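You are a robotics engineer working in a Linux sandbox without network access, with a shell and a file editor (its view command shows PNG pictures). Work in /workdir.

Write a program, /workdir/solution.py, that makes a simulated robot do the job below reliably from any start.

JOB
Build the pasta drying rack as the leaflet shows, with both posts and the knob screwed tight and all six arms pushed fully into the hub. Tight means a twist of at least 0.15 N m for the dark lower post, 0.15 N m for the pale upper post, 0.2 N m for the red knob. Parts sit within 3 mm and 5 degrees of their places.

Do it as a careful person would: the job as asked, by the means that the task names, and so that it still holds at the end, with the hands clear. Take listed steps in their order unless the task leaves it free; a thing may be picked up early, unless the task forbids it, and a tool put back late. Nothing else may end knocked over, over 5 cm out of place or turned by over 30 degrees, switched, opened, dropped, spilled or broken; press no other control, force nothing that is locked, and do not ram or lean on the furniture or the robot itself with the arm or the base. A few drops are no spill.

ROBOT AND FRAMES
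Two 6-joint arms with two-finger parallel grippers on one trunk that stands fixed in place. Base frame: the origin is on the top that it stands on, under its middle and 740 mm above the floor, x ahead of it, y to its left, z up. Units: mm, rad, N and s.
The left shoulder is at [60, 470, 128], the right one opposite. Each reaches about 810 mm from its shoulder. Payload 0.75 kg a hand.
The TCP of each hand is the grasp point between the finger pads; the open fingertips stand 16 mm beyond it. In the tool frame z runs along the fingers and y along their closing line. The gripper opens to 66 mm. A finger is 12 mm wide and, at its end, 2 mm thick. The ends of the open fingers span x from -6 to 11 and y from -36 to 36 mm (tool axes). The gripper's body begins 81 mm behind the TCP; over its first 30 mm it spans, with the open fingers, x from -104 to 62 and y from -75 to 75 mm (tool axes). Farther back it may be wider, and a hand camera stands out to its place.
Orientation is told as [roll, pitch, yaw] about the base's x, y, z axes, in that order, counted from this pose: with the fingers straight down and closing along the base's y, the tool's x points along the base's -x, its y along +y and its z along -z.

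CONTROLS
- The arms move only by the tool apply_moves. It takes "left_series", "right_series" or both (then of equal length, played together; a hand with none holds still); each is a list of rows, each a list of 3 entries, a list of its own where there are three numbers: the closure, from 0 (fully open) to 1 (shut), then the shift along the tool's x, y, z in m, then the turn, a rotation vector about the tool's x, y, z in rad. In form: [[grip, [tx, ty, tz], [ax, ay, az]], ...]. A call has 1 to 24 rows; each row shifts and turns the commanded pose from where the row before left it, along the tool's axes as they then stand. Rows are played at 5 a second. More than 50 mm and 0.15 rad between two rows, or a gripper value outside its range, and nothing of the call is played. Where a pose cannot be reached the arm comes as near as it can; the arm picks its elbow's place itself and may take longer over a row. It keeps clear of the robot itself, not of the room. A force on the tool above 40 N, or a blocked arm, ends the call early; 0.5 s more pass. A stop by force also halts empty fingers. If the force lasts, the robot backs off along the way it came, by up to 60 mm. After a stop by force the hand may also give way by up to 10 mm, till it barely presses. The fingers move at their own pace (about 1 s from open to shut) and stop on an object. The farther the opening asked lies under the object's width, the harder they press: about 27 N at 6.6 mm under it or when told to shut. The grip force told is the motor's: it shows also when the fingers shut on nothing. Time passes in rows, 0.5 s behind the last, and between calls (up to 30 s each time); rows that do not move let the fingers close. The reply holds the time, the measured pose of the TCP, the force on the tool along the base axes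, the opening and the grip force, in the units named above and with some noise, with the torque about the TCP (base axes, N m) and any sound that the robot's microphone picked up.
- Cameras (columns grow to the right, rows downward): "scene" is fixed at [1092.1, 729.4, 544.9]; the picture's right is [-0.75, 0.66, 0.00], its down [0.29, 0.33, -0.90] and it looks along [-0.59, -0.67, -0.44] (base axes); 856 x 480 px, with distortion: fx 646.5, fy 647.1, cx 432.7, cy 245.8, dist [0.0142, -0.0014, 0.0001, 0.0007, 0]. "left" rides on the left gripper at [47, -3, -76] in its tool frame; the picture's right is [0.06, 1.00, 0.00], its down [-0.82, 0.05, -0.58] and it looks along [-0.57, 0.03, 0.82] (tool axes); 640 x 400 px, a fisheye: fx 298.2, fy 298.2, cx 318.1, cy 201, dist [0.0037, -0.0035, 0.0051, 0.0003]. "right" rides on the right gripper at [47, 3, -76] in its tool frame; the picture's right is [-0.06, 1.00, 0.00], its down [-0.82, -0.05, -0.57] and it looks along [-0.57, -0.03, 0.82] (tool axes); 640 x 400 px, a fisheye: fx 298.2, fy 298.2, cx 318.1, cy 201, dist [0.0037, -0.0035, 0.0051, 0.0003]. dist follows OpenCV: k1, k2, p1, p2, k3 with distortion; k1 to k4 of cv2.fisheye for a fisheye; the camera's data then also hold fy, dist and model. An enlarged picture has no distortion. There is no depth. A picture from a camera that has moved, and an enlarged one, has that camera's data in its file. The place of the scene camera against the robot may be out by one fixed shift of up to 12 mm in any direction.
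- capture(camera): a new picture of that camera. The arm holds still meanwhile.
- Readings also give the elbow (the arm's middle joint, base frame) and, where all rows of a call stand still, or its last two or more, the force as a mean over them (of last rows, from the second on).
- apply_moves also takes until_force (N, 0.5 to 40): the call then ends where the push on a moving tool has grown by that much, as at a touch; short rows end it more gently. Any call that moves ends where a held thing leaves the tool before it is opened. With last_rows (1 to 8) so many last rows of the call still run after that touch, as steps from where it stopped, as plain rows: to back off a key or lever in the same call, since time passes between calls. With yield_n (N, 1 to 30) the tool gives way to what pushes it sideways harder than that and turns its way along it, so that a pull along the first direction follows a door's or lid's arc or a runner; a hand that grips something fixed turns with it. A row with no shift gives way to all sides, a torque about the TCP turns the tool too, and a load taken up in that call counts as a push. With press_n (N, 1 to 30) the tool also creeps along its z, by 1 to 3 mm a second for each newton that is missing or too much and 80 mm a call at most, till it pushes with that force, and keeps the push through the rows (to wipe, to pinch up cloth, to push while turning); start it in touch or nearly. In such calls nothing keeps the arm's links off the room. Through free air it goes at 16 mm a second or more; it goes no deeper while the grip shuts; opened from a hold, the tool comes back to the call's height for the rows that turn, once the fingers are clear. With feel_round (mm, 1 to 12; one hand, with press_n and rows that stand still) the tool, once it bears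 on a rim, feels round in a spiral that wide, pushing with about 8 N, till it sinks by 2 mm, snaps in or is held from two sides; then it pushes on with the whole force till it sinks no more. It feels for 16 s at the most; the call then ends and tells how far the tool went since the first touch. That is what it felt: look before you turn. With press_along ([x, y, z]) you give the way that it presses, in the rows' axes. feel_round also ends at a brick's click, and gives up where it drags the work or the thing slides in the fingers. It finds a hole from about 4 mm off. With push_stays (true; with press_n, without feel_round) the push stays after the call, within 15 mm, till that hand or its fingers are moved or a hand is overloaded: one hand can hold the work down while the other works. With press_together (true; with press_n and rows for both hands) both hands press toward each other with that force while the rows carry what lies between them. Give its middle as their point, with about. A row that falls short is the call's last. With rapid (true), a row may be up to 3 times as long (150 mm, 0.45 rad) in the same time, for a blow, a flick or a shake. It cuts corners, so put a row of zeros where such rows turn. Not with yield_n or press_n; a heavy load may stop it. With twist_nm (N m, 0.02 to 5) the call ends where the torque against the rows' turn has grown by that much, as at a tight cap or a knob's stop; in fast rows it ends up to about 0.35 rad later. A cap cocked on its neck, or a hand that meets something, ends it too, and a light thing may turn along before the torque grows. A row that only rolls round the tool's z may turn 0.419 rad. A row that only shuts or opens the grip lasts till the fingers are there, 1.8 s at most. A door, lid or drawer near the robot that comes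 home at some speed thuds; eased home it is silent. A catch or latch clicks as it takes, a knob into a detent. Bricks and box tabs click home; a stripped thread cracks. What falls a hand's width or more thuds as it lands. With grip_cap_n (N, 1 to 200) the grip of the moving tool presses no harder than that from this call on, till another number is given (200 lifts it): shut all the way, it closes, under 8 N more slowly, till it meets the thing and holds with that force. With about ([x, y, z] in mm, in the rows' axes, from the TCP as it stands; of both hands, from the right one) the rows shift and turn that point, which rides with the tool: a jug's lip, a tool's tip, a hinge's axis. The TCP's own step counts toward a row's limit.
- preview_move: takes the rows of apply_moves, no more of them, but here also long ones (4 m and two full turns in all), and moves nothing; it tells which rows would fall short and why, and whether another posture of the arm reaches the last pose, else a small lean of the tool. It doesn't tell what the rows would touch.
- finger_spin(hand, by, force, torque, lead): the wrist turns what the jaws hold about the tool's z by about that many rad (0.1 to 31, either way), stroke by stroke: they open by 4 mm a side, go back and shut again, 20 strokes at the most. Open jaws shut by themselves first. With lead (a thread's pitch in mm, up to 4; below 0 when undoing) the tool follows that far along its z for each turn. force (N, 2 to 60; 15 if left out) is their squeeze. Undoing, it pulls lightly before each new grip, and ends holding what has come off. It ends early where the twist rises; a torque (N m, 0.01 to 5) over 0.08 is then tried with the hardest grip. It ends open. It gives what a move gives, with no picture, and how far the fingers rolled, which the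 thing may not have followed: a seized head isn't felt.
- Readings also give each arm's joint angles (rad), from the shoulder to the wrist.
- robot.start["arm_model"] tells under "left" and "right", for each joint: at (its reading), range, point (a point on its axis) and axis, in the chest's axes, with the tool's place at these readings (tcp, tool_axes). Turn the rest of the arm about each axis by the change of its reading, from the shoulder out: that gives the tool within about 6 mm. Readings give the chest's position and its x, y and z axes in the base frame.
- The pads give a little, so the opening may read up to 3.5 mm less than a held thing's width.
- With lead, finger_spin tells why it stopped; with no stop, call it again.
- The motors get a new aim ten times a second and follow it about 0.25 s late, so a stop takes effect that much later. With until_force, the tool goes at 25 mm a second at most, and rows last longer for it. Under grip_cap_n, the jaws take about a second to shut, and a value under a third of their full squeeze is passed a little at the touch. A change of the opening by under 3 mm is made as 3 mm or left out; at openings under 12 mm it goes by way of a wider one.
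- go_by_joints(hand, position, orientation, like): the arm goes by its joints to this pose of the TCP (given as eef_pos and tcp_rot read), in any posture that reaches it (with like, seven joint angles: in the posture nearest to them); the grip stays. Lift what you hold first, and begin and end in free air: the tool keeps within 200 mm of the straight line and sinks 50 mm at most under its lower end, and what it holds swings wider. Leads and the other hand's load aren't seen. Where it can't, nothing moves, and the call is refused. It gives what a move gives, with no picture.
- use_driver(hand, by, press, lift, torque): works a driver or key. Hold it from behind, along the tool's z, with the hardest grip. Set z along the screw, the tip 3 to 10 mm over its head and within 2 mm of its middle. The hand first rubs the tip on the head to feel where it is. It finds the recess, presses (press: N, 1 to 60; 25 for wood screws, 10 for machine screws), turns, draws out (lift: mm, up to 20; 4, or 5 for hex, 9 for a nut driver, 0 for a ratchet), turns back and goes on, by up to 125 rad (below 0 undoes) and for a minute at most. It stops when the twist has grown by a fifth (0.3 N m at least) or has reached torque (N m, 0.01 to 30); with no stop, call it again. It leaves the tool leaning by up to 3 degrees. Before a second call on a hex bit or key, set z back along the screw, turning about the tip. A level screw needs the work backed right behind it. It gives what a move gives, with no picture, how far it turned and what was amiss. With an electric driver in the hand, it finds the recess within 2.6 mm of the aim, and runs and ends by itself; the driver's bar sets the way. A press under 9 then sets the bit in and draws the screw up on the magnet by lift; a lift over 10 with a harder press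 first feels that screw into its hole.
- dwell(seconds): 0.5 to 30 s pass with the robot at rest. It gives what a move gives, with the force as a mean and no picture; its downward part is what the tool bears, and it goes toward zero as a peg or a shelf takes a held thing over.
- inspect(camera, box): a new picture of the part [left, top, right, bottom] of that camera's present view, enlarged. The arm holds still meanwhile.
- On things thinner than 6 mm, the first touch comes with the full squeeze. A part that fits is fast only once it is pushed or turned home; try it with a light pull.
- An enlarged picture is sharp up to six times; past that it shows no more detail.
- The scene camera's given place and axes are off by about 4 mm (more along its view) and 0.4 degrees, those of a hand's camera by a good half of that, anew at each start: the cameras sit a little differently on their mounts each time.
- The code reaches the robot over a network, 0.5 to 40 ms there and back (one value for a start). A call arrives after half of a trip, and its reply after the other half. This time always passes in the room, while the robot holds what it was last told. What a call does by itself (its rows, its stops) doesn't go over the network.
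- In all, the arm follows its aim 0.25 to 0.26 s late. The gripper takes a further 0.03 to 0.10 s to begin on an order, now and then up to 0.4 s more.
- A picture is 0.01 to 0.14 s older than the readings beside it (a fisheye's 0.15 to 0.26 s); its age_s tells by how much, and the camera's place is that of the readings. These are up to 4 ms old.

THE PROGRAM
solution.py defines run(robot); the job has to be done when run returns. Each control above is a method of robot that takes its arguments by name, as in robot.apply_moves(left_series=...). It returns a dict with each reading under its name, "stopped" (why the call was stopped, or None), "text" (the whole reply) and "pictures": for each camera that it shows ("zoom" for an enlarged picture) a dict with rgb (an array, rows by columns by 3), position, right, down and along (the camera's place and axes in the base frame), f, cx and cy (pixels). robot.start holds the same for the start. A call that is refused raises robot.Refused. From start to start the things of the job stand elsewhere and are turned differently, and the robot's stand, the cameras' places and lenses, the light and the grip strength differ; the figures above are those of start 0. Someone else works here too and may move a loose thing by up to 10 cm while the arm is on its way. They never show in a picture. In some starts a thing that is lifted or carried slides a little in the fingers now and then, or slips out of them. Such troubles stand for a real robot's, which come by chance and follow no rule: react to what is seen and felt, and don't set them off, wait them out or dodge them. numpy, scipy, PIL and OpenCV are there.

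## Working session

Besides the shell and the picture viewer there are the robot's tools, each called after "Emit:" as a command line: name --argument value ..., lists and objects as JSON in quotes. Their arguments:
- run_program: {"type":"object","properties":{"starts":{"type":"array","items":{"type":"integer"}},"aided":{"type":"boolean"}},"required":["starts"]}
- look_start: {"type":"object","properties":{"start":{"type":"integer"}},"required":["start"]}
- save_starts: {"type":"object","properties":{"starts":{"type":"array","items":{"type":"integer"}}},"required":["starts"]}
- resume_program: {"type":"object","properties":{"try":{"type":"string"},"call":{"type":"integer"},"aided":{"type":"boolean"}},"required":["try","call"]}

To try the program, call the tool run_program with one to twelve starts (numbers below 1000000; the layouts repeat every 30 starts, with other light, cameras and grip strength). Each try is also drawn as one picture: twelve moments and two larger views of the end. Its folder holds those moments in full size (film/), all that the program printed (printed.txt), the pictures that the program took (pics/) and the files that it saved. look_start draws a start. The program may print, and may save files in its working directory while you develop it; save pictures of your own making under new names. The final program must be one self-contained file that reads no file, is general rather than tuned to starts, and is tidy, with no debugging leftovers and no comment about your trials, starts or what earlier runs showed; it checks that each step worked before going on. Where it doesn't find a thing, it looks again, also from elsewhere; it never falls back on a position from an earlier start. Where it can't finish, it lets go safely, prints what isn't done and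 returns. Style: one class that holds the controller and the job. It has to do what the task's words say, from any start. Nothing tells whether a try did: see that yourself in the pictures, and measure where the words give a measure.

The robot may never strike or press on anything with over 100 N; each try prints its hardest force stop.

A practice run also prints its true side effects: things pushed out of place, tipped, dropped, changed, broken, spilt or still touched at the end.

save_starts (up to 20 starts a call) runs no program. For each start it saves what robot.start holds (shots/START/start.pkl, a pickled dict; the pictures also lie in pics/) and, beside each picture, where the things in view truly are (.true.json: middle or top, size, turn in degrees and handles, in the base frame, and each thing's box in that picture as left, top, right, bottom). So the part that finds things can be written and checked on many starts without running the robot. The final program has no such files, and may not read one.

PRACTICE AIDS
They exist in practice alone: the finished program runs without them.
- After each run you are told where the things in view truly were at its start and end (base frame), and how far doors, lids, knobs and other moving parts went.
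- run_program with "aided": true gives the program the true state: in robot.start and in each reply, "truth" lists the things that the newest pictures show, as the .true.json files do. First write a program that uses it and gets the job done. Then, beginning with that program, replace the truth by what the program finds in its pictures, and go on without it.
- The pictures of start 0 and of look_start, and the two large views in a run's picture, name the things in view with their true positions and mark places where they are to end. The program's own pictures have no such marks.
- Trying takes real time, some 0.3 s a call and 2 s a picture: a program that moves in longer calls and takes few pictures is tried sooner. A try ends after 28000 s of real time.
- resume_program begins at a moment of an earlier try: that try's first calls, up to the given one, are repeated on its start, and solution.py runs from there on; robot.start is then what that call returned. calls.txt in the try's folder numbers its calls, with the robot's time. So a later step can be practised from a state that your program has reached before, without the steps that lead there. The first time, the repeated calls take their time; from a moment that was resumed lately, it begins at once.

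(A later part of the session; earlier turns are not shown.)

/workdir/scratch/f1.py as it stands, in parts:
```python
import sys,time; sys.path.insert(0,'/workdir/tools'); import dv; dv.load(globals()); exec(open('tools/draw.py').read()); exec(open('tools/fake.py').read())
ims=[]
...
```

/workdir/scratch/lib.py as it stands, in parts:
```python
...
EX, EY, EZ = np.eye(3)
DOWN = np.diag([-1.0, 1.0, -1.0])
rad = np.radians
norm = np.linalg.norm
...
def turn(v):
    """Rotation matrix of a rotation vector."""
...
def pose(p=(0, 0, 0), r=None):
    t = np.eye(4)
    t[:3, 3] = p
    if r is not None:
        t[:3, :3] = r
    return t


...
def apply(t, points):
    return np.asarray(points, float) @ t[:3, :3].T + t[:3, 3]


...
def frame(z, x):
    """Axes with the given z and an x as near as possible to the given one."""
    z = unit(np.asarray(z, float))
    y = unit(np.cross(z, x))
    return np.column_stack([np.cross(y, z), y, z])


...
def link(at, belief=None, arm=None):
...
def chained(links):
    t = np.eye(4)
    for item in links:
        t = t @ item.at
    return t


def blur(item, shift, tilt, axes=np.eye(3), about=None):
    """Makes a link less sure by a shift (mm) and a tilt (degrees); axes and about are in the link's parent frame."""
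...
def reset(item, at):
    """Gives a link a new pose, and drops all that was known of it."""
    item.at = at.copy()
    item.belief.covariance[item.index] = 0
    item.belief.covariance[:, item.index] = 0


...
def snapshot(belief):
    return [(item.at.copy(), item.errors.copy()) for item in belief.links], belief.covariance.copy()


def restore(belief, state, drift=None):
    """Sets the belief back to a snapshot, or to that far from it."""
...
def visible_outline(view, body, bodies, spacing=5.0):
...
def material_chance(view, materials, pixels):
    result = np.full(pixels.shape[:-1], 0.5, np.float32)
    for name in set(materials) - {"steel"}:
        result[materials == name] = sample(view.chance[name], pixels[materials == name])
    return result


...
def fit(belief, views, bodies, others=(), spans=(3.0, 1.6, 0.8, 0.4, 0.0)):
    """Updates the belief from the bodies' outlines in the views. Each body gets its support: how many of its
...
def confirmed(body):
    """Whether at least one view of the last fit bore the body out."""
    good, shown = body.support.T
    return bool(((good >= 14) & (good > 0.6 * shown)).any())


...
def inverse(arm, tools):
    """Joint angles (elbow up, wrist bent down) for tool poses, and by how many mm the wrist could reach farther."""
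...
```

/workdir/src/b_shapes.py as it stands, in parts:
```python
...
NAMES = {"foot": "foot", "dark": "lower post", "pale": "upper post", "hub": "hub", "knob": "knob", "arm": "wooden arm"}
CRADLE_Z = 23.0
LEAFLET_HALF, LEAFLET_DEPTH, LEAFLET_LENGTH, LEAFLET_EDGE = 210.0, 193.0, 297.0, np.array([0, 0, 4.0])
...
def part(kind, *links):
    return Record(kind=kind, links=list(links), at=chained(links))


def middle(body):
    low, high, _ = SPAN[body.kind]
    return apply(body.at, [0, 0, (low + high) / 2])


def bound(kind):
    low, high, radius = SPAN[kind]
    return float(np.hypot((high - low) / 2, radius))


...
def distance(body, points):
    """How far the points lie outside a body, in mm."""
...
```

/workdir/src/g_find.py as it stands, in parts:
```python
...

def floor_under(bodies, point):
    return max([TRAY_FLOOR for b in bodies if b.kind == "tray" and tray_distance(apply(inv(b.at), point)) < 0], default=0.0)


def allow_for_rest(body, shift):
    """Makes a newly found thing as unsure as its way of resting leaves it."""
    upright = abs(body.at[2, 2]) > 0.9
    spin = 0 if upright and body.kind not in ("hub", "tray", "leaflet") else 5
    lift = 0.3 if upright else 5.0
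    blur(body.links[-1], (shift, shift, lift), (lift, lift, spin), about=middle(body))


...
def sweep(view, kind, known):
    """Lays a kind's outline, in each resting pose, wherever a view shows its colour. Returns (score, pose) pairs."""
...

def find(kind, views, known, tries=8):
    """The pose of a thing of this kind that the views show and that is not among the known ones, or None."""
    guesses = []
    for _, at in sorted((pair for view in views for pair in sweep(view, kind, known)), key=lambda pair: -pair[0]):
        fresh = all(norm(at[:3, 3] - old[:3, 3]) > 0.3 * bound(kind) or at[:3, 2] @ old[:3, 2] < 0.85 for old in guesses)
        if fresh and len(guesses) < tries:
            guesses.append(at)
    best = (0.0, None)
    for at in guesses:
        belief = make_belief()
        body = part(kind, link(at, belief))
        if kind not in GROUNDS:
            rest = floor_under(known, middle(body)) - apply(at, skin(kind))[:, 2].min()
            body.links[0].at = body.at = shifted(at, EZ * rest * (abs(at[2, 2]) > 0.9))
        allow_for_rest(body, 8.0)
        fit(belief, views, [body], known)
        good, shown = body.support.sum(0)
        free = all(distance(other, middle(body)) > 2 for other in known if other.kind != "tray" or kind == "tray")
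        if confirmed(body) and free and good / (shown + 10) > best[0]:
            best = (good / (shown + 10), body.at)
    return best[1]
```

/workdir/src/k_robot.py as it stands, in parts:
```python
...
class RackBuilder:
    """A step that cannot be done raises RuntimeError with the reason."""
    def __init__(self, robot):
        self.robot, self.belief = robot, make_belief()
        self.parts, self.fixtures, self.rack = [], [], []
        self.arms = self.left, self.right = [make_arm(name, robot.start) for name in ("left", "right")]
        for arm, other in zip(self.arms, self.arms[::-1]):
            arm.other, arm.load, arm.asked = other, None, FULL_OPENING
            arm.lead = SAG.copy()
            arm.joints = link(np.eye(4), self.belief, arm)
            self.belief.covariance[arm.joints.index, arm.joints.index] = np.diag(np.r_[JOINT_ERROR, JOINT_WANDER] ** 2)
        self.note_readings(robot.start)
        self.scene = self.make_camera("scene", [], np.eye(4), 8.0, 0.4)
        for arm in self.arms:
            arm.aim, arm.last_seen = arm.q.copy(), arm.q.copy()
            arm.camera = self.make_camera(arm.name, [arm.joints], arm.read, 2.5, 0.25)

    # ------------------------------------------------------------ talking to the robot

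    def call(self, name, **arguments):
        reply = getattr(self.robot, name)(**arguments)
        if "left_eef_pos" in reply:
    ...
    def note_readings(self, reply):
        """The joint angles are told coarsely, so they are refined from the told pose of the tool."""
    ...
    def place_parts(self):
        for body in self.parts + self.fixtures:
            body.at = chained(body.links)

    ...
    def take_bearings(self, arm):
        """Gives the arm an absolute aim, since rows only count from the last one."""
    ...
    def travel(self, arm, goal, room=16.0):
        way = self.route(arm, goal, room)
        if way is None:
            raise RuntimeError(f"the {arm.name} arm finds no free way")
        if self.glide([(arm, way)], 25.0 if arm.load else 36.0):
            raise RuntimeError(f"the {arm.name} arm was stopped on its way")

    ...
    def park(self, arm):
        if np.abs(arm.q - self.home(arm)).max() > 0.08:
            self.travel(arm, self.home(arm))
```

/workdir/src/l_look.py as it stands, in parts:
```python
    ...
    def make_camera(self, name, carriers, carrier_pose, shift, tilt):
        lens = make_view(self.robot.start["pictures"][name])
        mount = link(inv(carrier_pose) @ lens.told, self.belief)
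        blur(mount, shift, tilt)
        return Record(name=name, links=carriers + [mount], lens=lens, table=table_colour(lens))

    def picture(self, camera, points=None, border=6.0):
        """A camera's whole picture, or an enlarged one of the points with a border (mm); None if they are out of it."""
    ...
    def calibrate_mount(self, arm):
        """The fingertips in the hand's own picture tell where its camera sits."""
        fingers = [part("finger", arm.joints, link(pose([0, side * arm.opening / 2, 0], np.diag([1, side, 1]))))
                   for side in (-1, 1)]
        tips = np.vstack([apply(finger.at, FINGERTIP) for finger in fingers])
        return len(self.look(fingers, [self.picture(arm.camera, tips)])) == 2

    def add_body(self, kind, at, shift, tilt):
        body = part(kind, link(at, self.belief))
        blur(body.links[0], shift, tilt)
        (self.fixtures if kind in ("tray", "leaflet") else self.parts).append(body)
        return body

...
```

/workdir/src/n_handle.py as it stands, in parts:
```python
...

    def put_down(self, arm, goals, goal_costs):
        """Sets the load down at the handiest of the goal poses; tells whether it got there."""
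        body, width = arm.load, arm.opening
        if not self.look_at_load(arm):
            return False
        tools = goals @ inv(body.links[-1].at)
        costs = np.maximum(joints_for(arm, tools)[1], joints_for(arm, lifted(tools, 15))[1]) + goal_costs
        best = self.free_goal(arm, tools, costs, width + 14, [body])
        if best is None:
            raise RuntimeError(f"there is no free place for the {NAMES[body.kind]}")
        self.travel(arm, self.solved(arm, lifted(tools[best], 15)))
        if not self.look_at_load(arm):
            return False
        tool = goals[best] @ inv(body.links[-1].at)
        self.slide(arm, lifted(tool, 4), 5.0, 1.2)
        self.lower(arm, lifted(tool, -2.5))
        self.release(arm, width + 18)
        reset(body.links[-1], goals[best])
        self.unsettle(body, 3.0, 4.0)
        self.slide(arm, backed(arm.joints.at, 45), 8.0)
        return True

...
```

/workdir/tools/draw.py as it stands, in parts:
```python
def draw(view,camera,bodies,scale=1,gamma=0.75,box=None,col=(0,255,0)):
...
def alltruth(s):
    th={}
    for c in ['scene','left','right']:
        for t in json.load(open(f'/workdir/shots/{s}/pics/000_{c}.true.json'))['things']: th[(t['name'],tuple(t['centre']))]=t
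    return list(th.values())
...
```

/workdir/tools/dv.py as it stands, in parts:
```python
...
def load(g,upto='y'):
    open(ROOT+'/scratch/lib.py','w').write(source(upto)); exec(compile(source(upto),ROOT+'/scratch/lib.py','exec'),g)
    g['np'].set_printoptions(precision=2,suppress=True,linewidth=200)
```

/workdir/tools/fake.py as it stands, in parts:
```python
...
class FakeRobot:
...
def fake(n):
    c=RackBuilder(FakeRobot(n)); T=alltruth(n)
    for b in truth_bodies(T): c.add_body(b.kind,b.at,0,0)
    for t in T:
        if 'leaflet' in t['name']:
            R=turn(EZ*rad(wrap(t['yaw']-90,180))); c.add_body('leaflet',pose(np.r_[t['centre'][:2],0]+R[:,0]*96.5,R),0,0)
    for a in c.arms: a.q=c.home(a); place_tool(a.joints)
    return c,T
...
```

Emit:
run_program --starts '[0,4,5,8,10,13,16,18]' --aided true

```text
start 0: the program ran to its end; ended at 42 s after 30 calls; force stops 0; side effects: none; picture: runs/014_start0/film.png
truly, at the start (base frame, mm): marble foot middle [563.0, 69.0, 19.0], turned -149.0 degrees; six-sided hub middle [469.0, -221.0, 23.0], turned 98.0 degrees; wooden arm middle [521.0, 338.0, 23.0], turned 90.0 degrees; wooden arm middle [556.0, -254.0, 23.0], turned 98.0 degrees; wooden arm middle [571.0, 338.0, 23.0], turned 90.0 degrees; wooden arm middle [605.0, -247.0, 23.0], turned 98.0 degrees; wooden arm middle [621.0, 338.0, 23.0], turned 90.0 degrees; wooden arm middle [655.0, -240.0, 23.0], turned 98.0 degrees; dark lower post middle [478.0, -321.0, 62.0], turned 98.0 degrees; pale upper post middle [407.0, 370.0, 20.0], turned -91.0 degrees; red knob middle [353.0, 332.0, 17.0], turned -30.0 degrees; pasta drying rack leaflet middle [218.0, 25.0, 133.0], turned 93.0 degrees; blue parts tray middle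 [524.0, 338.0, 12.0], turned 90.0 degrees
truly, at the end (base frame, mm): marble foot middle [563.0, 69.0, 19.0], turned -149.0 degrees; six-sided hub middle [469.0, -221.0, 23.0], turned 98.0 degrees; wooden arm middle [521.0, 338.0, 23.0], turned 90.0 degrees; wooden arm middle [556.0, -254.0, 23.0], turned 98.0 degrees; wooden arm middle [571.0, 338.0, 23.0], turned 90.0 degrees; wooden arm middle [605.0, -247.0, 23.0], turned 98.0 degrees; wooden arm middle [621.0, 338.0, 23.0], turned 90.0 degrees; wooden arm middle [655.0, -240.0, 23.0], turned 98.0 degrees; dark lower post middle [478.0, -321.0, 62.0], turned 98.0 degrees; pale upper post middle [407.0, 370.0, 20.0], turned -91.0 degrees; red knob middle [353.0, 332.0, 17.0], turned -30.0 degrees; blue parts tray middle [524.0, 338.0, 12.0], turned 90.0 degrees

start 4: the program ran to its end; ended at 42 s after 30 calls; force stops 0; side effects: none; picture: runs/014_start4/film.png
truly, at the start (base frame, mm): marble foot middle [474.0, -37.0, 19.0], turned 23.0 degrees; six-sided hub middle [479.0, -295.0, 23.0], turned 76.0 degrees; wooden arm middle [507.0, 284.0, 23.0], turned 99.0 degrees; wooden arm middle [548.0, -358.0, 23.0], turned 76.0 degrees; wooden arm middle [556.0, 292.0, 23.0], turned 99.0 degrees; wooden arm middle [596.0, -369.0, 23.0], turned 76.0 degrees; wooden arm middle [605.0, 300.0, 23.0], turned 99.0 degrees; wooden arm middle [645.0, -381.0, 23.0], turned 76.0 degrees; dark lower post middle [451.0, -391.0, 62.0], turned 76.0 degrees; pale upper post middle [335.0, 314.0, 17.0], turned 119.0 degrees; red knob middle [450.0, 347.0, 22.0], turned 39.0 degrees; blue parts tray middle [510.0, 285.0, 12.0], turned 99.0 degrees; pasta drying rack leaflet middle [239.0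, -33.0, 133.0], turned 91.0 degrees; blue parts tray middle [551.0, -358.0, 12.0], turned 76.0 degrees
truly, at the end (base frame, mm): marble foot middle [474.0, -37.0, 19.0], turned 23.0 degrees; six-sided hub middle [479.0, -295.0, 23.0], turned 76.0 degrees; wooden arm middle [507.0, 284.0, 23.0], turned 99.0 degrees; wooden arm middle [548.0, -358.0, 23.0], turned 76.0 degrees; wooden arm middle [556.0, 292.0, 23.0], turned 99.0 degrees; wooden arm middle [596.0, -369.0, 23.0], turned 76.0 degrees; wooden arm middle [605.0, 300.0, 23.0], turned 99.0 degrees; wooden arm middle [645.0, -381.0, 23.0], turned 76.0 degrees; dark lower post middle [451.0, -391.0, 62.0], turned 76.0 degrees; pale upper post middle [335.0, 314.0, 17.0], turned 119.0 degrees; red knob middle [450.0, 347.0, 22.0], turned 39.0 degrees; blue parts tray middle [551.0, -358.0, 12.0], turned 76.0 degrees; blue parts tray middle [510.0, 285.0, 12.0], turned 99.0 degrees

start 5: the program ran to its end; ended at 41 s after 30 calls; force stops 0; side effects: none; picture: runs/014_start5/film.png
truly, at the start (base frame, mm): marble foot middle [557.0, 98.0, 19.0], turned -72.0 degrees; six-sided hub middle [422.0, -227.0, 23.0], turned 98.0 degrees; wooden arm middle [492.0, 369.0, 23.0], turned 89.0 degrees; wooden arm middle [509.0, -259.0, 23.0], turned 98.0 degrees; wooden arm middle [542.0, 368.0, 23.0], turned 89.0 degrees; wooden arm middle [558.0, -252.0, 23.0], turned 98.0 degrees; wooden arm middle [592.0, 367.0, 23.0], turned 89.0 degrees; wooden arm middle [608.0, -245.0, 23.0], turned 98.0 degrees; dark lower post middle [432.0, -326.0, 62.0], turned 98.0 degrees; pale upper post middle [680.0, 333.0, 15.0], turned 76.0 degrees; red knob middle [386.0, 348.0, 22.0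], turned -131.0 degrees; pasta drying rack leaflet middle [214.0, 163.0, 133.0], turned 95.0 degrees; blue parts tray middle [496.0, 369.0, 12.0], turned 89.0 degrees; blue parts tray middle [513.0, -259.0, 12.0], turned 98.0 degrees
truly, at the end (base frame, mm): marble foot middle [557.0, 98.0, 19.0], turned -72.0 degrees; six-sided hub middle [422.0, -227.0, 23.0], turned 98.0 degrees; wooden arm middle [492.0, 369.0, 23.0], turned 89.0 degrees; wooden arm middle [509.0, -259.0, 23.0], turned 98.0 degrees; wooden arm middle [542.0, 368.0, 23.0], turned 89.0 degrees; wooden arm middle [558.0, -252.0, 23.0], turned 98.0 degrees; wooden arm middle [592.0, 367.0, 23.0], turned 89.0 degrees; wooden arm middle [608.0, -245.0, 23.0], turned 98.0 degrees; dark lower post middle [432.0, -326.0, 62.0], turned 98.0 degrees; pale upper post middle [680.0, 333.0, 15.0], turned 76.0 degrees; red knob middle [386.0, 348.0, 22.0], turned -131.0 degrees; blue parts tray middle [496.0, 369.0, 12.0], turned 89.0 degrees; pasta drying rack leaflet middle [214.0, 163.0, 133.0], turned 95.0 degrees; blue parts tray middle [513.0, -259.0, 12.0], turned 98.0 degrees

start 8: the program ran to its end; ended at 41 s after 30 calls; force stops 0; side effects: none; picture: runs/014_start8/film.png
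truly, at the start (base frame, mm): marble foot middle [462.0, 71.0, 19.0], turned -40.0 degrees; six-sided hub middle [431.0, -204.0, 23.0], turned 70.0 degrees; wooden arm middle [500.0, 340.0, 23.0], turned 95.0 degrees; wooden arm middle [492.0, -274.0, 23.0], turned 70.0 degrees; wooden arm middle [550.0, 345.0, 23.0], turned 95.0 degrees; wooden arm middle [539.0, -291.0, 23.0], turned 70.0 degrees; wooden arm middle [600.0, 350.0, 23.0], turned 95.0 degrees; wooden arm middle [587.0, -308.0, 23.0], turned 70.0 degrees; dark lower post middle [393.0, -297.0, 62.0], turned 70.0 degrees; pale upper post middle [427.0, 411.0, 20.0], turned -94.0 degrees; red knob middle [420.0, 317.0, 22.0], turned 107.0 degrees; blue parts tray middle [504.0, 341.0, 12.0], turned 95.0 degrees; blue parts tray middle [496.0, -275.0, 12.0], turned 70.0 degrees
truly, at the end (base frame, mm): marble foot middle [462.0, 71.0, 19.0], turned -40.0 degrees; six-sided hub middle [431.0, -204.0, 23.0], turned 70.0 degrees; wooden arm middle [500.0, 340.0, 23.0], turned 95.0 degrees; wooden arm middle [492.0, -274.0, 23.0], turned 70.0 degrees; wooden arm middle [550.0, 345.0, 23.0], turned 95.0 degrees; wooden arm middle [539.0, -291.0, 23.0], turned 70.0 degrees; wooden arm middle [600.0, 350.0, 23.0], turned 95.0 degrees; wooden arm middle [587.0, -308.0, 23.0], turned 70.0 degrees; dark lower post middle [393.0, -297.0, 62.0], turned 70.0 degrees; pale upper post middle [427.0, 411.0, 20.0], turned -94.0 degrees; red knob middle [420.0, 317.0, 22.0], turned 107.0 degrees; blue parts tray middle [504.0, 341.0, 12.0], turned 95.0 degrees; blue parts tray middle [496.0, -275.0, 12.0], turned 70.0 degrees

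start 10: the program ran to its end; ended at 41 s after 30 calls; force stops 0; side effects: none; picture: runs/014_start10/film.png
truly, at the start (base frame, mm): marble foot middle [478.0, 89.0, 19.0], turned -43.0 degrees; six-sided hub middle [432.0, -223.0, 23.0], turned 71.0 degrees; wooden arm middle [528.0, 350.0, 23.0], turned 90.0 degrees; wooden arm middle [494.0, -293.0, 23.0], turned 71.0 degrees; wooden arm middle [578.0, 350.0, 23.0], turned 90.0 degrees; wooden arm middle [541.0, -309.0, 23.0], turned 71.0 degrees; wooden arm middle [628.0, 351.0, 23.0], turned 90.0 degrees; wooden arm middle [588.0, -326.0, 23.0], turned 71.0 degrees; dark lower post middle [394.0, -316.0, 62.0], turned 71.0 degrees; pale upper post middle [478.0, 322.0, 20.0], turned 121.0 degrees; red knob middle [358.0, 407.0, 17.0], turned 55.0 degrees; blue parts tray middle [532.0, 350.0, 12.0], turned 90.0 degrees; blue parts tray middle [498.0, -294.0, 12.0], turned 71.0 degrees
truly, at the end (base frame, mm): marble foot middle [478.0, 89.0, 19.0], turned -43.0 degrees; six-sided hub middle [432.0, -223.0, 23.0], turned 71.0 degrees; wooden arm middle [528.0, 350.0, 23.0], turned 90.0 degrees; wooden arm middle [494.0, -293.0, 23.0], turned 71.0 degrees; wooden arm middle [578.0, 350.0, 23.0], turned 90.0 degrees; wooden arm middle [541.0, -309.0, 23.0], turned 71.0 degrees; wooden arm middle [628.0, 351.0, 23.0], turned 90.0 degrees; wooden arm middle [588.0, -326.0, 23.0], turned 71.0 degrees; dark lower post middle [394.0, -316.0, 62.0], turned 71.0 degrees; pale upper post middle [478.0, 322.0, 20.0], turned 121.0 degrees; red knob middle [358.0, 407.0, 17.0], turned 55.0 degrees; blue parts tray middle [532.0, 350.0, 12.0], turned 90.0 degrees; blue parts tray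 middle [498.0, -294.0, 12.0], turned 71.0 degrees

start 13: the program ran to its end; ended at 41 s after 30 calls; force stops 0; side effects: none; picture: runs/014_start13/film.png
truly, at the start (base frame, mm): marble foot middle [483.0, 112.0, 19.0], turned 170.0 degrees; six-sided hub middle [458.0, -209.0, 23.0], turned 97.0 degrees; wooden arm middle [512.0, 359.0, 23.0], turned 91.0 degrees; wooden arm middle [544.0, -244.0, 23.0], turned 97.0 degrees; wooden arm middle [562.0, 360.0, 23.0], turned 91.0 degrees; wooden arm middle [594.0, -239.0, 23.0], turned 97.0 degrees; wooden arm middle [612.0, 360.0, 23.0], turned 91.0 degrees; wooden arm middle [644.0, -233.0, 23.0], turned 97.0 degrees; dark lower post middle [465.0, -309.0, 62.0], turned 97.0 degrees; pale upper post middle [433.0, 446.0, 74.0], turned 72.0 degrees; red knob middle [300.0, 396.0, 17.0], turned 81.0 degrees; pasta drying rack leaflet middle [174.0, 121.0, 133.0], turned 89.0 degrees; blue parts tray middle [516.0, 359.0, 12.0], turned 91.0 degrees; blue parts tray middle [548.0, -244.0, 12.0], turned 97.0 degrees
truly, at the end (base frame, mm): marble foot middle [483.0, 112.0, 19.0], turned 170.0 degrees; six-sided hub middle [458.0, -209.0, 23.0], turned 97.0 degrees; wooden arm middle [512.0, 359.0, 23.0], turned 91.0 degrees; wooden arm middle [544.0, -244.0, 23.0], turned 97.0 degrees; wooden arm middle [562.0, 360.0, 23.0], turned 91.0 degrees; wooden arm middle [594.0, -239.0, 23.0], turned 97.0 degrees; wooden arm middle [612.0, 360.0, 23.0], turned 91.0 degrees; wooden arm middle [644.0, -233.0, 23.0], turned 97.0 degrees; dark lower post middle [465.0, -309.0, 62.0], turned 97.0 degrees; pale upper post middle [433.0, 446.0, 74.0], turned 72.0 degrees; red knob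 middle [300.0, 396.0, 17.0], turned 81.0 degrees; blue parts tray middle [516.0, 359.0, 12.0], turned 91.0 degrees; pasta drying rack leaflet middle [174.0, 121.0, 133.0], turned 89.0 degrees

start 16: the program ran to its end; ended at 45 s after 30 calls; force stops 0; side effects: none; picture: runs/014_start16/film.png
truly, at the start (base frame, mm): marble foot middle [504.0, 34.0, 19.0], turned 118.0 degrees; six-sided hub middle [484.0, -201.0, 23.0], turned 85.0 degrees; wooden arm middle [552.0, 368.0, 23.0], turned 86.0 degrees; wooden arm middle [561.0, -253.0, 23.0], turned 85.0 degrees; wooden arm middle [602.0, 364.0, 23.0], turned 86.0 degrees; wooden arm middle [611.0, -257.0, 23.0], turned 85.0 degrees; wooden arm middle [651.0, 360.0, 23.0], turned 86.0 degrees; wooden arm middle [660.0, -262.0, 23.0], turned 85.0 degrees; dark lower post middle [470.0, -300.0, 62.0], turned 85.0 degrees; pale upper post middle [470.0, 430.0, 74.0], turned 86.0 degrees; red knob middle [467.0, 329.0, 22.0], turned 86.0 degrees; pasta drying rack leaflet middle [207.0, 17.0, 133.0], turned 99.0 degrees; blue parts tray middle [565.0, -253.0, 12.0], turned 85.0 degrees; blue parts tray middle [556.0, 368.0, 12.0], turned 86.0 degrees
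truly, at the end (base frame, mm): marble foot middle [504.0, 34.0, 19.0], turned 118.0 degrees; six-sided hub middle [484.0, -201.0, 23.0], turned 85.0 degrees; wooden arm middle [552.0, 368.0, 23.0], turned 86.0 degrees; wooden arm middle [561.0, -253.0, 23.0], turned 85.0 degrees; wooden arm middle [602.0, 364.0, 23.0], turned 86.0 degrees; wooden arm middle [611.0, -257.0, 23.0], turned 85.0 degrees; wooden arm middle [651.0, 360.0, 23.0], turned 86.0 degrees; wooden arm middle [660.0, -262.0, 23.0], turned 85.0 degrees; dark lower post middle [470.0, -300.0, 62.0], turned 85.0 degrees; pale upper post middle [470.0, 430.0, 74.0], turned 86.0 degrees; red knob middle [467.0, 329.0, 22.0], turned 86.0 degrees; blue parts tray middle [556.0, 368.0, 12.0], turned 86.0 degrees

start 18: the program ran to its end; ended at 44 s after 30 calls; force stops 0; side effects: none; picture: runs/014_start18/film.png
truly, at the start (base frame, mm): marble foot middle [492.0, 48.0, 19.0], turned -143.0 degrees; six-sided hub middle [360.0, -277.0, 23.0], turned 101.0 degrees; wooden arm middle [447.0, 295.0, 23.0], turned 86.0 degrees; wooden arm middle [448.0, -305.0, 23.0], turned 101.0 degrees; wooden arm middle [496.0, 292.0, 23.0], turned 86.0 degrees; wooden arm middle [497.0, -295.0, 23.0], turned 101.0 degrees; wooden arm middle [546.0, 289.0, 23.0], turned 86.0 degrees; wooden arm middle [546.0, -285.0, 23.0], turned 101.0 degrees; dark lower post middle [375.0, -376.0, 62.0], turned 101.0 degrees; pale upper post middle [395.0, 282.0, 20.0], turned -107.0 degrees; red knob middle [630.0, 348.0, 17.0], turned -70.0 degrees; pasta drying rack leaflet middle [163.0, 45.0, 133.0], turned 88.0 degrees; blue parts tray middle [450.0, 295.0, 12.0], turned 86.0 degrees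; blue parts tray middle [452.0, -304.0, 12.0], turned 101.0 degrees
truly, at the end (base frame, mm): marble foot middle [492.0, 48.0, 19.0], turned -143.0 degrees; six-sided hub middle [360.0, -277.0, 23.0], turned 101.0 degrees; wooden arm middle [447.0, 295.0, 23.0], turned 86.0 degrees; wooden arm middle [448.0, -305.0, 23.0], turned 101.0 degrees; wooden arm middle [496.0, 292.0, 23.0], turned 86.0 degrees; wooden arm middle [497.0, -295.0, 23.0], turned 101.0 degrees; wooden arm middle [546.0, 289.0, 23.0], turned 86.0 degrees; wooden arm middle [546.0, -285.0, 23.0], turned 101.0 degrees; dark lower post middle [375.0, -376.0, 62.0], turned 101.0 degrees; pale upper post middle [395.0, 282.0, 20.0], turned -107.0 degrees; red knob middle [630.0, 348.0, 17.0], turned -70.0 degrees; blue parts tray middle [452.0, -304.0, 12.0], turned 101.0 degrees; blue parts tray middle [450.0, 295.0, 12.0], turned 86.0 degrees
```

```bash
cd /workdir; python3 - <<'E'
s=open('src/g_find.py').read()
s=s[:s.index('def find(kind')]
s+='''def guesses(views, kind, known, count):
    """The likeliest different poses of a thing of this kind."""
    best = []
    for _, at in sorted((pair for view in views for pair in sweep(view, kind, known)), key=lambda pair: -pair[0]):
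        if len(best) < count and all(norm(at[:3, 3] - old[:3, 3]) > min(0.5 * bound(kind), 25) or at[:3, 2] @ old[:3, 2] < 0.85
                                     for old in best):
            best.append(at)
    return best


def colour_gain(view, body, known):
    """By how much a body's colour is likelier just within its outline than just beyond, and over how many points."""
    seen = visible_outline(view, body, [body, *known])
    if seen is None:
        return 0.0, 0
    use = seen.rim & (seen.material != "steel")
    depth = seen.normal[use] * max(2.5 * seen.scale, 2.0)
    within, beyond = (material_chance(view, seen.material[use], seen.pixel[use] + side * depth) for side in (-1, 1))
    return float((within - beyond).sum()), use.sum()
'''
open('src/g_find.py','w').write(s)
s=open('src/l_look.py').read()
s=s[:s.index('    def add_body')]
s+='''    def find(self, body, swept, others=(), tries=8):
        """Seeks a thing wherever it may rest in the swept views; the other views help to check it."""
        self.forget(body)
        known, views = self.parts + self.fixtures, [view for view in [*swept, *others] if view is not None]
        state, best = snapshot(self.belief), (0.0, None)
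        for at in guesses([view for view in swept if view is not None], body.kind, known, tries):
            reset(body.links[0], at)
            body.at = at
            allow_for_rest(body, 10.0)
            fit(self.belief, views, [body], known)
            good, shown = body.support.sum(0)
            gain, points = np.sum([colour_gain(view, body, known) for view in views], axis=0)
            score = good / (shown + 10) * gain / (points + 10)
            free = all(distance(other, middle(body)) > 2 for other in known if other.kind != "tray" or body.kind == "tray")
            if confirmed(body) and free and good > 0.5 * shown and score > max(best[0], 0.15):
                best = (score, snapshot(self.belief))
            restore(self.belief, state)
            self.place_parts()
        if best[1] is not None:
            restore(self.belief, best[1])
            self.remember(body)
        body.score = best[0]
        return best[1] is not None

    def remember(self, body):
        (self.parts if body.kind in NAMES else self.fixtures).append(body)
        self.place_parts()

    def forget(self, body):
        body.links = body.links[-1:]
        self.parts, self.fixtures = ([b for b in things if b is not body] for things in (self.parts, self.fixtures))

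    def knows(self, body):
        return any(b is body for b in self.parts + self.fixtures)

    def add_body(self, kind, at, shift, tilt):
        body = part(kind, link(at, self.belief))
        blur(body.links[0], shift, tilt)
        self.remember(body)
        return body

    def lookouts(self, arm):
        """Postures from which a hand's camera overlooks its half of the table."""
        places = [(340, 420, 250, 0, -10), (410, 300, 235, -60, -12), (500, 470, 220, -120, 12), (400, 400, 215, 45, 0)]
        return [inverse(arm, pose([x, y * arm.side, z], turn(EZ * rad(yaw * arm.side)) @ turn(EY * rad(pitch)) @ DOWN))[0]
                for x, y, z, yaw, pitch in places]

    def far_views(self):
        """The scene camera's enlarged pictures of the whole table."""
        return [self.picture(self.scene, np.array([[x, y, z] for x in (300, 690) for y in stretch for z in (0, 110)], float))
                for stretch in ((130, 480), (-170, 170), (-480, -130))]

    def survey(self):
        """Finds everything on the table. Seeing the same things from all sides also tells each arm's errors."""
        for arm in self.arms:
            self.take_bearings(arm)
            self.calibrate_mount(arm)
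            self.park(arm)
        whole, far = self.picture(self.scene), self.far_views()
        self.find(self.foot, far)
        for tray in self.trays:
            self.find_tray(tray, far)
        self.find(self.leaflet, [whole], far)
        for arm in self.arms:
            for q in self.lookouts(arm):
                self.travel(arm, q)
                view = self.picture(arm.camera)
                self.look(self.parts + self.fixtures, [view])
                for tray in (b for b in self.trays if not self.knows(b)):
                    self.find_tray(tray, [view], far)
                for body in (self.foot, self.leaflet, self.dark, self.hub, self.knob, self.pale):
                    if not self.knows(body):
                        self.find(body, [view], far)
            self.park(arm)

    def find_tray(self, tray, swept, others=()):
        """Finds a tray, and the wooden arms that lie in its cradles."""
        if not self.find(tray, swept, others):
            return
        for x, dowel in zip(CRADLES_X, [b for b in self.dowels if not self.knows(b)]):
            reset(dowel.links[0], tray.at @ pose([x, 0, CRADLE_Z], frame(EY, EZ)))
            blur(dowel.links[0], (12, 12, 0.3), (0.2, 0.2, 2))
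            self.remember(dowel)
        self.look([b for b in self.dowels if self.knows(b)][-3:], [*swept, *others])
'''
open('src/l_look.py','w').write(s)
s=open('src/b_shapes.py').read()
s=s.replace('CRADLE_Z = 23.0','CRADLES_X, CRADLE_Z = (-4, 46, 96), 23.0')
open('src/b_shapes.py','w').write(s)
s=open('src/k_robot.py').read()
s=s.replace('''            arm.camera = self.make_camera(arm.name, [arm.joints], arm.read, 2.5, 0.25)
''','''            arm.camera = self.make_camera(arm.name, [arm.joints], arm.read, 2.5, 0.25)
        things = [part(kind, link(np.eye(4), self.belief))
                  for kind in ["foot", "dark", "pale", "hub", "knob", "leaflet"] + ["tray"] * 2 + ["arm"] * 6]
        self.foot, self.dark, self.pale, self.hub, self.knob, self.leaflet = things[:6]
        self.trays, self.dowels = things[6:8], things[8:]
''')
open('src/k_robot.py','w').write(s)
s=open('src/n_handle.py').read()
s=s[:s.index('    def floor_under')]+s[s.index('    def put_down'):]
open('src/n_handle.py','w').write(s)
E
cat > scratch/f2.py <<'E'
import sys,time; sys.path.insert(0,'/workdir/tools'); import dv; dv.load(globals()); exec(open('tools/draw.py').read()); exec(open('tools/fake.py').read())
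KEY={'foot':'foot','tray':'tray','leaflet':'leaflet','dark':'dark','hub':'hub','pale':'pale','knob':'knob','arm':'wooden'}
def err(b,T):
    m=middle(b) if b.kind!='leaflet' else apply(b.at,[-96.5,0,133])
    d=min([m-x['centre'] for x in T if KEY[b.kind] in x['name']],key=norm,default=np.full(3,999)); return d
for n in map(int,sys.argv[1:]):
    L=pickle.load(open(f'runs/014_start{n}/log.pkl','rb')); P=[d for d in L if d['pics'] and d['call'] in('inspect','capture')]
    c=RackBuilder(FakeRobot(n)); T=alltruth(n); views=[]
    def call(name,**kw):
        d=P.pop(0); assert d['call']==name; c.note_readings(d); return dict(d,pictures=d['pics'])
    c.call=call; c.take_bearings=lambda a:0; c.park=lambda a:0; c.travel=lambda a,q:c.note_readings(P[0]); c.box_round=lambda *a:[0]
    _cm=c.calibrate_mount; c.calibrate_mount=lambda a:(c.note_readings(P[0]),_cm(a))
    _f=c.find; out=[]
    def find(b,sw,*a,**k):
        t=time.time(); r=_f(b,sw,*a,**k)
        if r: out.append('%s@%d %.2f e%.0f z%.1f'%(b.kind,len(P),b.score,norm(err(b,T)),b.at[2,2]))
        return r
    c.find=find; _l=c.look; ims=[]
    def look(bs,vs):
        r=_l(bs,vs)
        if len(bs)>3: out.append('[%d/%d]'%(len(r),len(bs))); ims.append(draw(vs[0],chained(vs[0].links),c.parts+c.fixtures))
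        return r
    c.look=look
    t=time.time(); c.survey(); print(n,'%.0fs'%(time.time()-t),' '.join(out))
    print('    ',len(c.parts+c.fixtures),' '.join('%s%s'%(b.kind[:2],err(b,T).round().astype(int).tolist()) for b in c.parts+c.fixtures).replace(', ',','))
    cv2.imwrite(f'scratch/s{n}.jpg',np.vstack([np.hstack(ims[i:i+2]) for i in range(0,len(ims)-1,2)]))
E
(python3 scratch/f2.py 10 13 16 18 > scratch/o2.txt 2>&1 &) ; python3 scratch/f2.py 0 4 5 8; sleep 15; cat scratch/o2.txt
```

```text
Traceback (most recent call last):
  File "/workdir/scratch/f2.py", line 24, in <module>
    t=time.time(); c.survey(); print(n,'%.0fs'%(time.time()-t),' '.join(out))
                   ~~~~~~~~^^
  File "/workdir/scratch/lib.py", line 1317, in survey
    self.calibrate_mount(arm)
    ~~~~~~~~~~~~~~~~~~~~^^^^^
  File "/workdir/scratch/f2.py", line 12, in <lambda>
    _cm=c.calibrate_mount; c.calibrate_mount=lambda a:(c.note_readings(P[0]),_cm(a))
                                                       ~~~~~~~~~~~~~~~^^^^^^
  File "/workdir/scratch/lib.py", line 998, in note_readings
    axes = Rotation.from_euler("xyz", reply[arm.name + "_tcp_rot"]).as_matrix() @ DOWN
                                      ~~~~~^^^^^^^^^^^^^^^^^^^^^^^
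KeyError: 'left_tcp_rot'Traceback (most recent call last):
  File "/workdir/scratch/f2.py", line 24, in <module>
    t=time.time(); c.survey(); print(n,'%.0fs'%(time.time()-t),' '.join(out))
                   ~~~~~~~~^^
  File "/workdir/scratch/lib.py", line 1317, in survey
    self.calibrate_mount(arm)
    ~~~~~~~~~~~~~~~~~~~~^^^^^
  File "/workdir/scratch/f2.py", line 12, in <lambda>
    _cm=c.calibrate_mount; c.calibrate_mount=lambda a:(c.note_readings(P[0]),_cm(a))
                                                       ~~~~~~~~~~~~~~~^^^^^^
  File "/workdir/scratch/lib.py", line 998, in note_readings
    axes = Rotation.from_euler("xyz", reply[arm.name + "_tcp_rot"]).as_matrix() @ DOWN
                                      ~~~~~^^^^^^^^^^^^^^^^^^^^^^^
KeyError: 'left_tcp_rot'
```

```bash
cd /workdir; python3 - <<'E'
s=open('scratch/f2.py').read()
s=s.replace("P=[d for d in L if d['pics'] and d['call'] in('inspect','capture')]","P=[]; cur={}\n    for d in L:\n        cur={**cur,**d}\n        if d['call'] in('inspect','capture'): P.append(cur)")
open('scratch/f2.py','w').write(s)
E
(python3 scratch/f2.py 10 13 16 18 > scratch/o2.txt 2>&1 &) ; python3 scratch/f2.py 0 4 5 8; sleep 15; cat scratch/o2.txt
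```

```text
0 98s foot@8 0.70 e9 z1.0 tray@8 0.58 e13 z1.0 tray@8 0.55 e587 z1.0 leaflet@8 0.65 e24 z1.0 [5/10] dark@7 0.21 e660 z0.0 knob@7 0.58 e10 z1.0 pale@7 0.85 e10 z0.0 [11/13] hub@6 0.79 e3 z1.0 [6/14] [5/14] [5/14] [10/14] [5/14] [4/14]
     14 fo[-3,5,-1] ar[-4,6,0] ar[-4,7,0] ar[-3,6,0] ar[-1,2,0] ar[-1,2,0] ar[-1,3,1] da[291,591,-56] kn[-3,5,-1] pa[-4,5,-1] hu[-2,2,0] tr[-3,6,-6] tr[33,-590,-6] le[-18,-3,0]
4 89s foot@8 0.57 e20 z1.0 tray@8 0.81 e20 z1.0 tray@8 0.29 e29 z1.0 leaflet@8 0.69 e17 z1.0 [4/10] dark@7 0.17 e959 z0.0 hub@7 0.21 e865 z-0.0 knob@7 0.69 e16 z1.0 pale@7 0.69 e16 z0.1 [10/14] [6/14] [6/14] [2/14] [5/14] [2/14] [3/14]
     14 fo[-29,-6,-2] ar[-17,-5,0] ar[-15,-10,0] ar[-16,-8,0] ar[-36,-6,0] ar[12,-19,0] ar[12,-21,0] da[-56,957,-52] hu[75,860,4] kn[-16,-4,-1] pa[-17,-1,-1] tr[-18,-5,-6] tr[-36,-8,-6] le[-27,3,0]
5 90s foot@8 0.58 e16 z1.0 tray@8 0.78 e9 z1.0 tray@8 0.63 e18 z1.0 leaflet@8 0.69 e19 z1.0 [4/10] dark@7 0.19 e355 z-0.1 knob@7 0.63 e12 z1.0 pale@7 0.81 e12 z0.0 [12/13] hub@6 0.67 e9 z1.0 [8/14] [6/14] [6/14] [11/14] [4/14] [4/14]
     14 fo[-4,8,-1] ar[-4,8,0] ar[-4,8,1] ar[-4,9,1] ar[-1,7,0] ar[-1,8,0] ar[-1,8,1] da[324,144,-44] kn[-5,7,-1] pa[-4,9,1] hu[-2,7,0] tr[-5,8,-6] tr[-2,6,-6] le[-15,-4,-1]
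8 93s foot@8 0.66 e37 z1.0 tray@8 0.65 e40 z1.0 tray@8 0.58 e34 z1.0 leaflet@8 0.71 e1730 z1.0 [4/10] knob@7 0.77 e24 z1.0 pale@7 0.80 e24 z0.0 [9/12] dark@6 0.24 e418 z0.0 hub@6 0.74 e23 z1.0 [8/14] [6/14] [5/14] [11/14] [5/14] [4/14]
     14 fo[-8,4,-1] ar[-8,5,0] ar[-8,5,0] ar[-8,5,0] ar[-6,3,0] ar[-5,3,0] ar[-6,3,0] kn[-9,5,0] pa[-9,5,0] da[372,206,-59] hu[-7,3,0] tr[-10,5,-7] tr[-7,3,-7] le[999,999,999]
10 126s foot@8 0.69 e9 z1.0 tray@8 0.82 e12 z1.0 tray@8 0.74 e15 z1.0 leaflet@8 0.60 e1730 z1.0 [5/10] knob@7 0.65 e6 z1.0 pale@7 0.67 e8 z0.0 [10/12] dark@6 0.32 e402 z-0.0 [7/13] [6/13] [3/13] hub@3 0.60 e2 z1.0 [12/14] [7/14] [4/14]
     14 fo[3,2,-1] ar[4,1,0] ar[4,1,0] ar[4,0,1] ar[-8,-22,0] ar[1,1,0] ar[1,1,0] kn[3,1,-1] pa[3,1,0] da[318,-241,-50] hu[1,1,0] tr[3,1,-6] tr[-1,0,-7] le[999,999,999]
13 116s foot@8 0.66 e20 z1.0 tray@8 0.60 e13 z1.0 tray@8 0.44 e10 z1.0 leaflet@8 0.72 e30 z1.0 [5/10] pale@7 0.86 e10 z1.0 [9/11] hub@6 0.50 e6 z1.0 [7/12] dark@5 0.20 e700 z-0.0 knob@5 0.46 e6 z-0.2 [5/14] [5/14] [11/14] [3/14] [4/14]
     14 fo[2,2,-1] ar[1,1,-1] ar[1,1,0] ar[2,2,0] ar[5,1,0] ar[5,2,1] ar[5,2,1] pa[1,1,-3] hu[5,0,-1] da[309,626,-64] kn[-1,4,-4] tr[0,2,-7] tr[3,0,-6] le[-16,10,-2]
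16 105s foot@8 0.70 e21 z1.0 tray@8 0.57 e12 z1.0 tray@8 0.41 e21 z1.0 leaflet@8 0.73 e33 z1.0 [5/10] knob@7 0.68 e20 z1.0 pale@7 0.82 e19 z1.0 [10/12] dark@6 0.68 e9 z1.0 hub@6 0.74 e10 z1.0 [8/14] [6/14] [8/14] [13/14] [5/14] [6/14]
     14 fo[0,8,-2] ar[1,7,0] ar[2,7,0] ar[3,7,1] ar[0,9,0] ar[1,10,0] ar[2,10,1] kn[1,10,-1] pa[0,9,-1] da[1,7,-1] hu[1,7,-1] tr[1,7,-6] tr[-1,10,-6] le[-16,13,0]
18 37s foot@8 0.64 e20 z1.0 tray@8 0.77 e19 z1.0 tray@8 0.44 e33 z1.0 leaflet@8 0.58 e38 z1.0 [5/10] dark@7 0.18 e1010 z0.1 hub@7 0.19 e939 z-0.1 knob@7 0.71 e15 z1.0 pale@7 0.88 e16 z0.0 [12/14] [7/14] [6/14] [3/14] [5/14] [2/14] [2/14]
     14 fo[-14,-13,0] ar[-8,-11,-1] ar[-7,-12,0] ar[-7,-14,0] ar[-24,-16,0] ar[26,-6,0] ar[26,-7,1] da[258,973,-46] hu[294,888,9] kn[-6,-16,0] pa[-8,-10,-1] tr[-8,-11,-6] tr[-25,-16,-6] le[-26,-9,-1]
```

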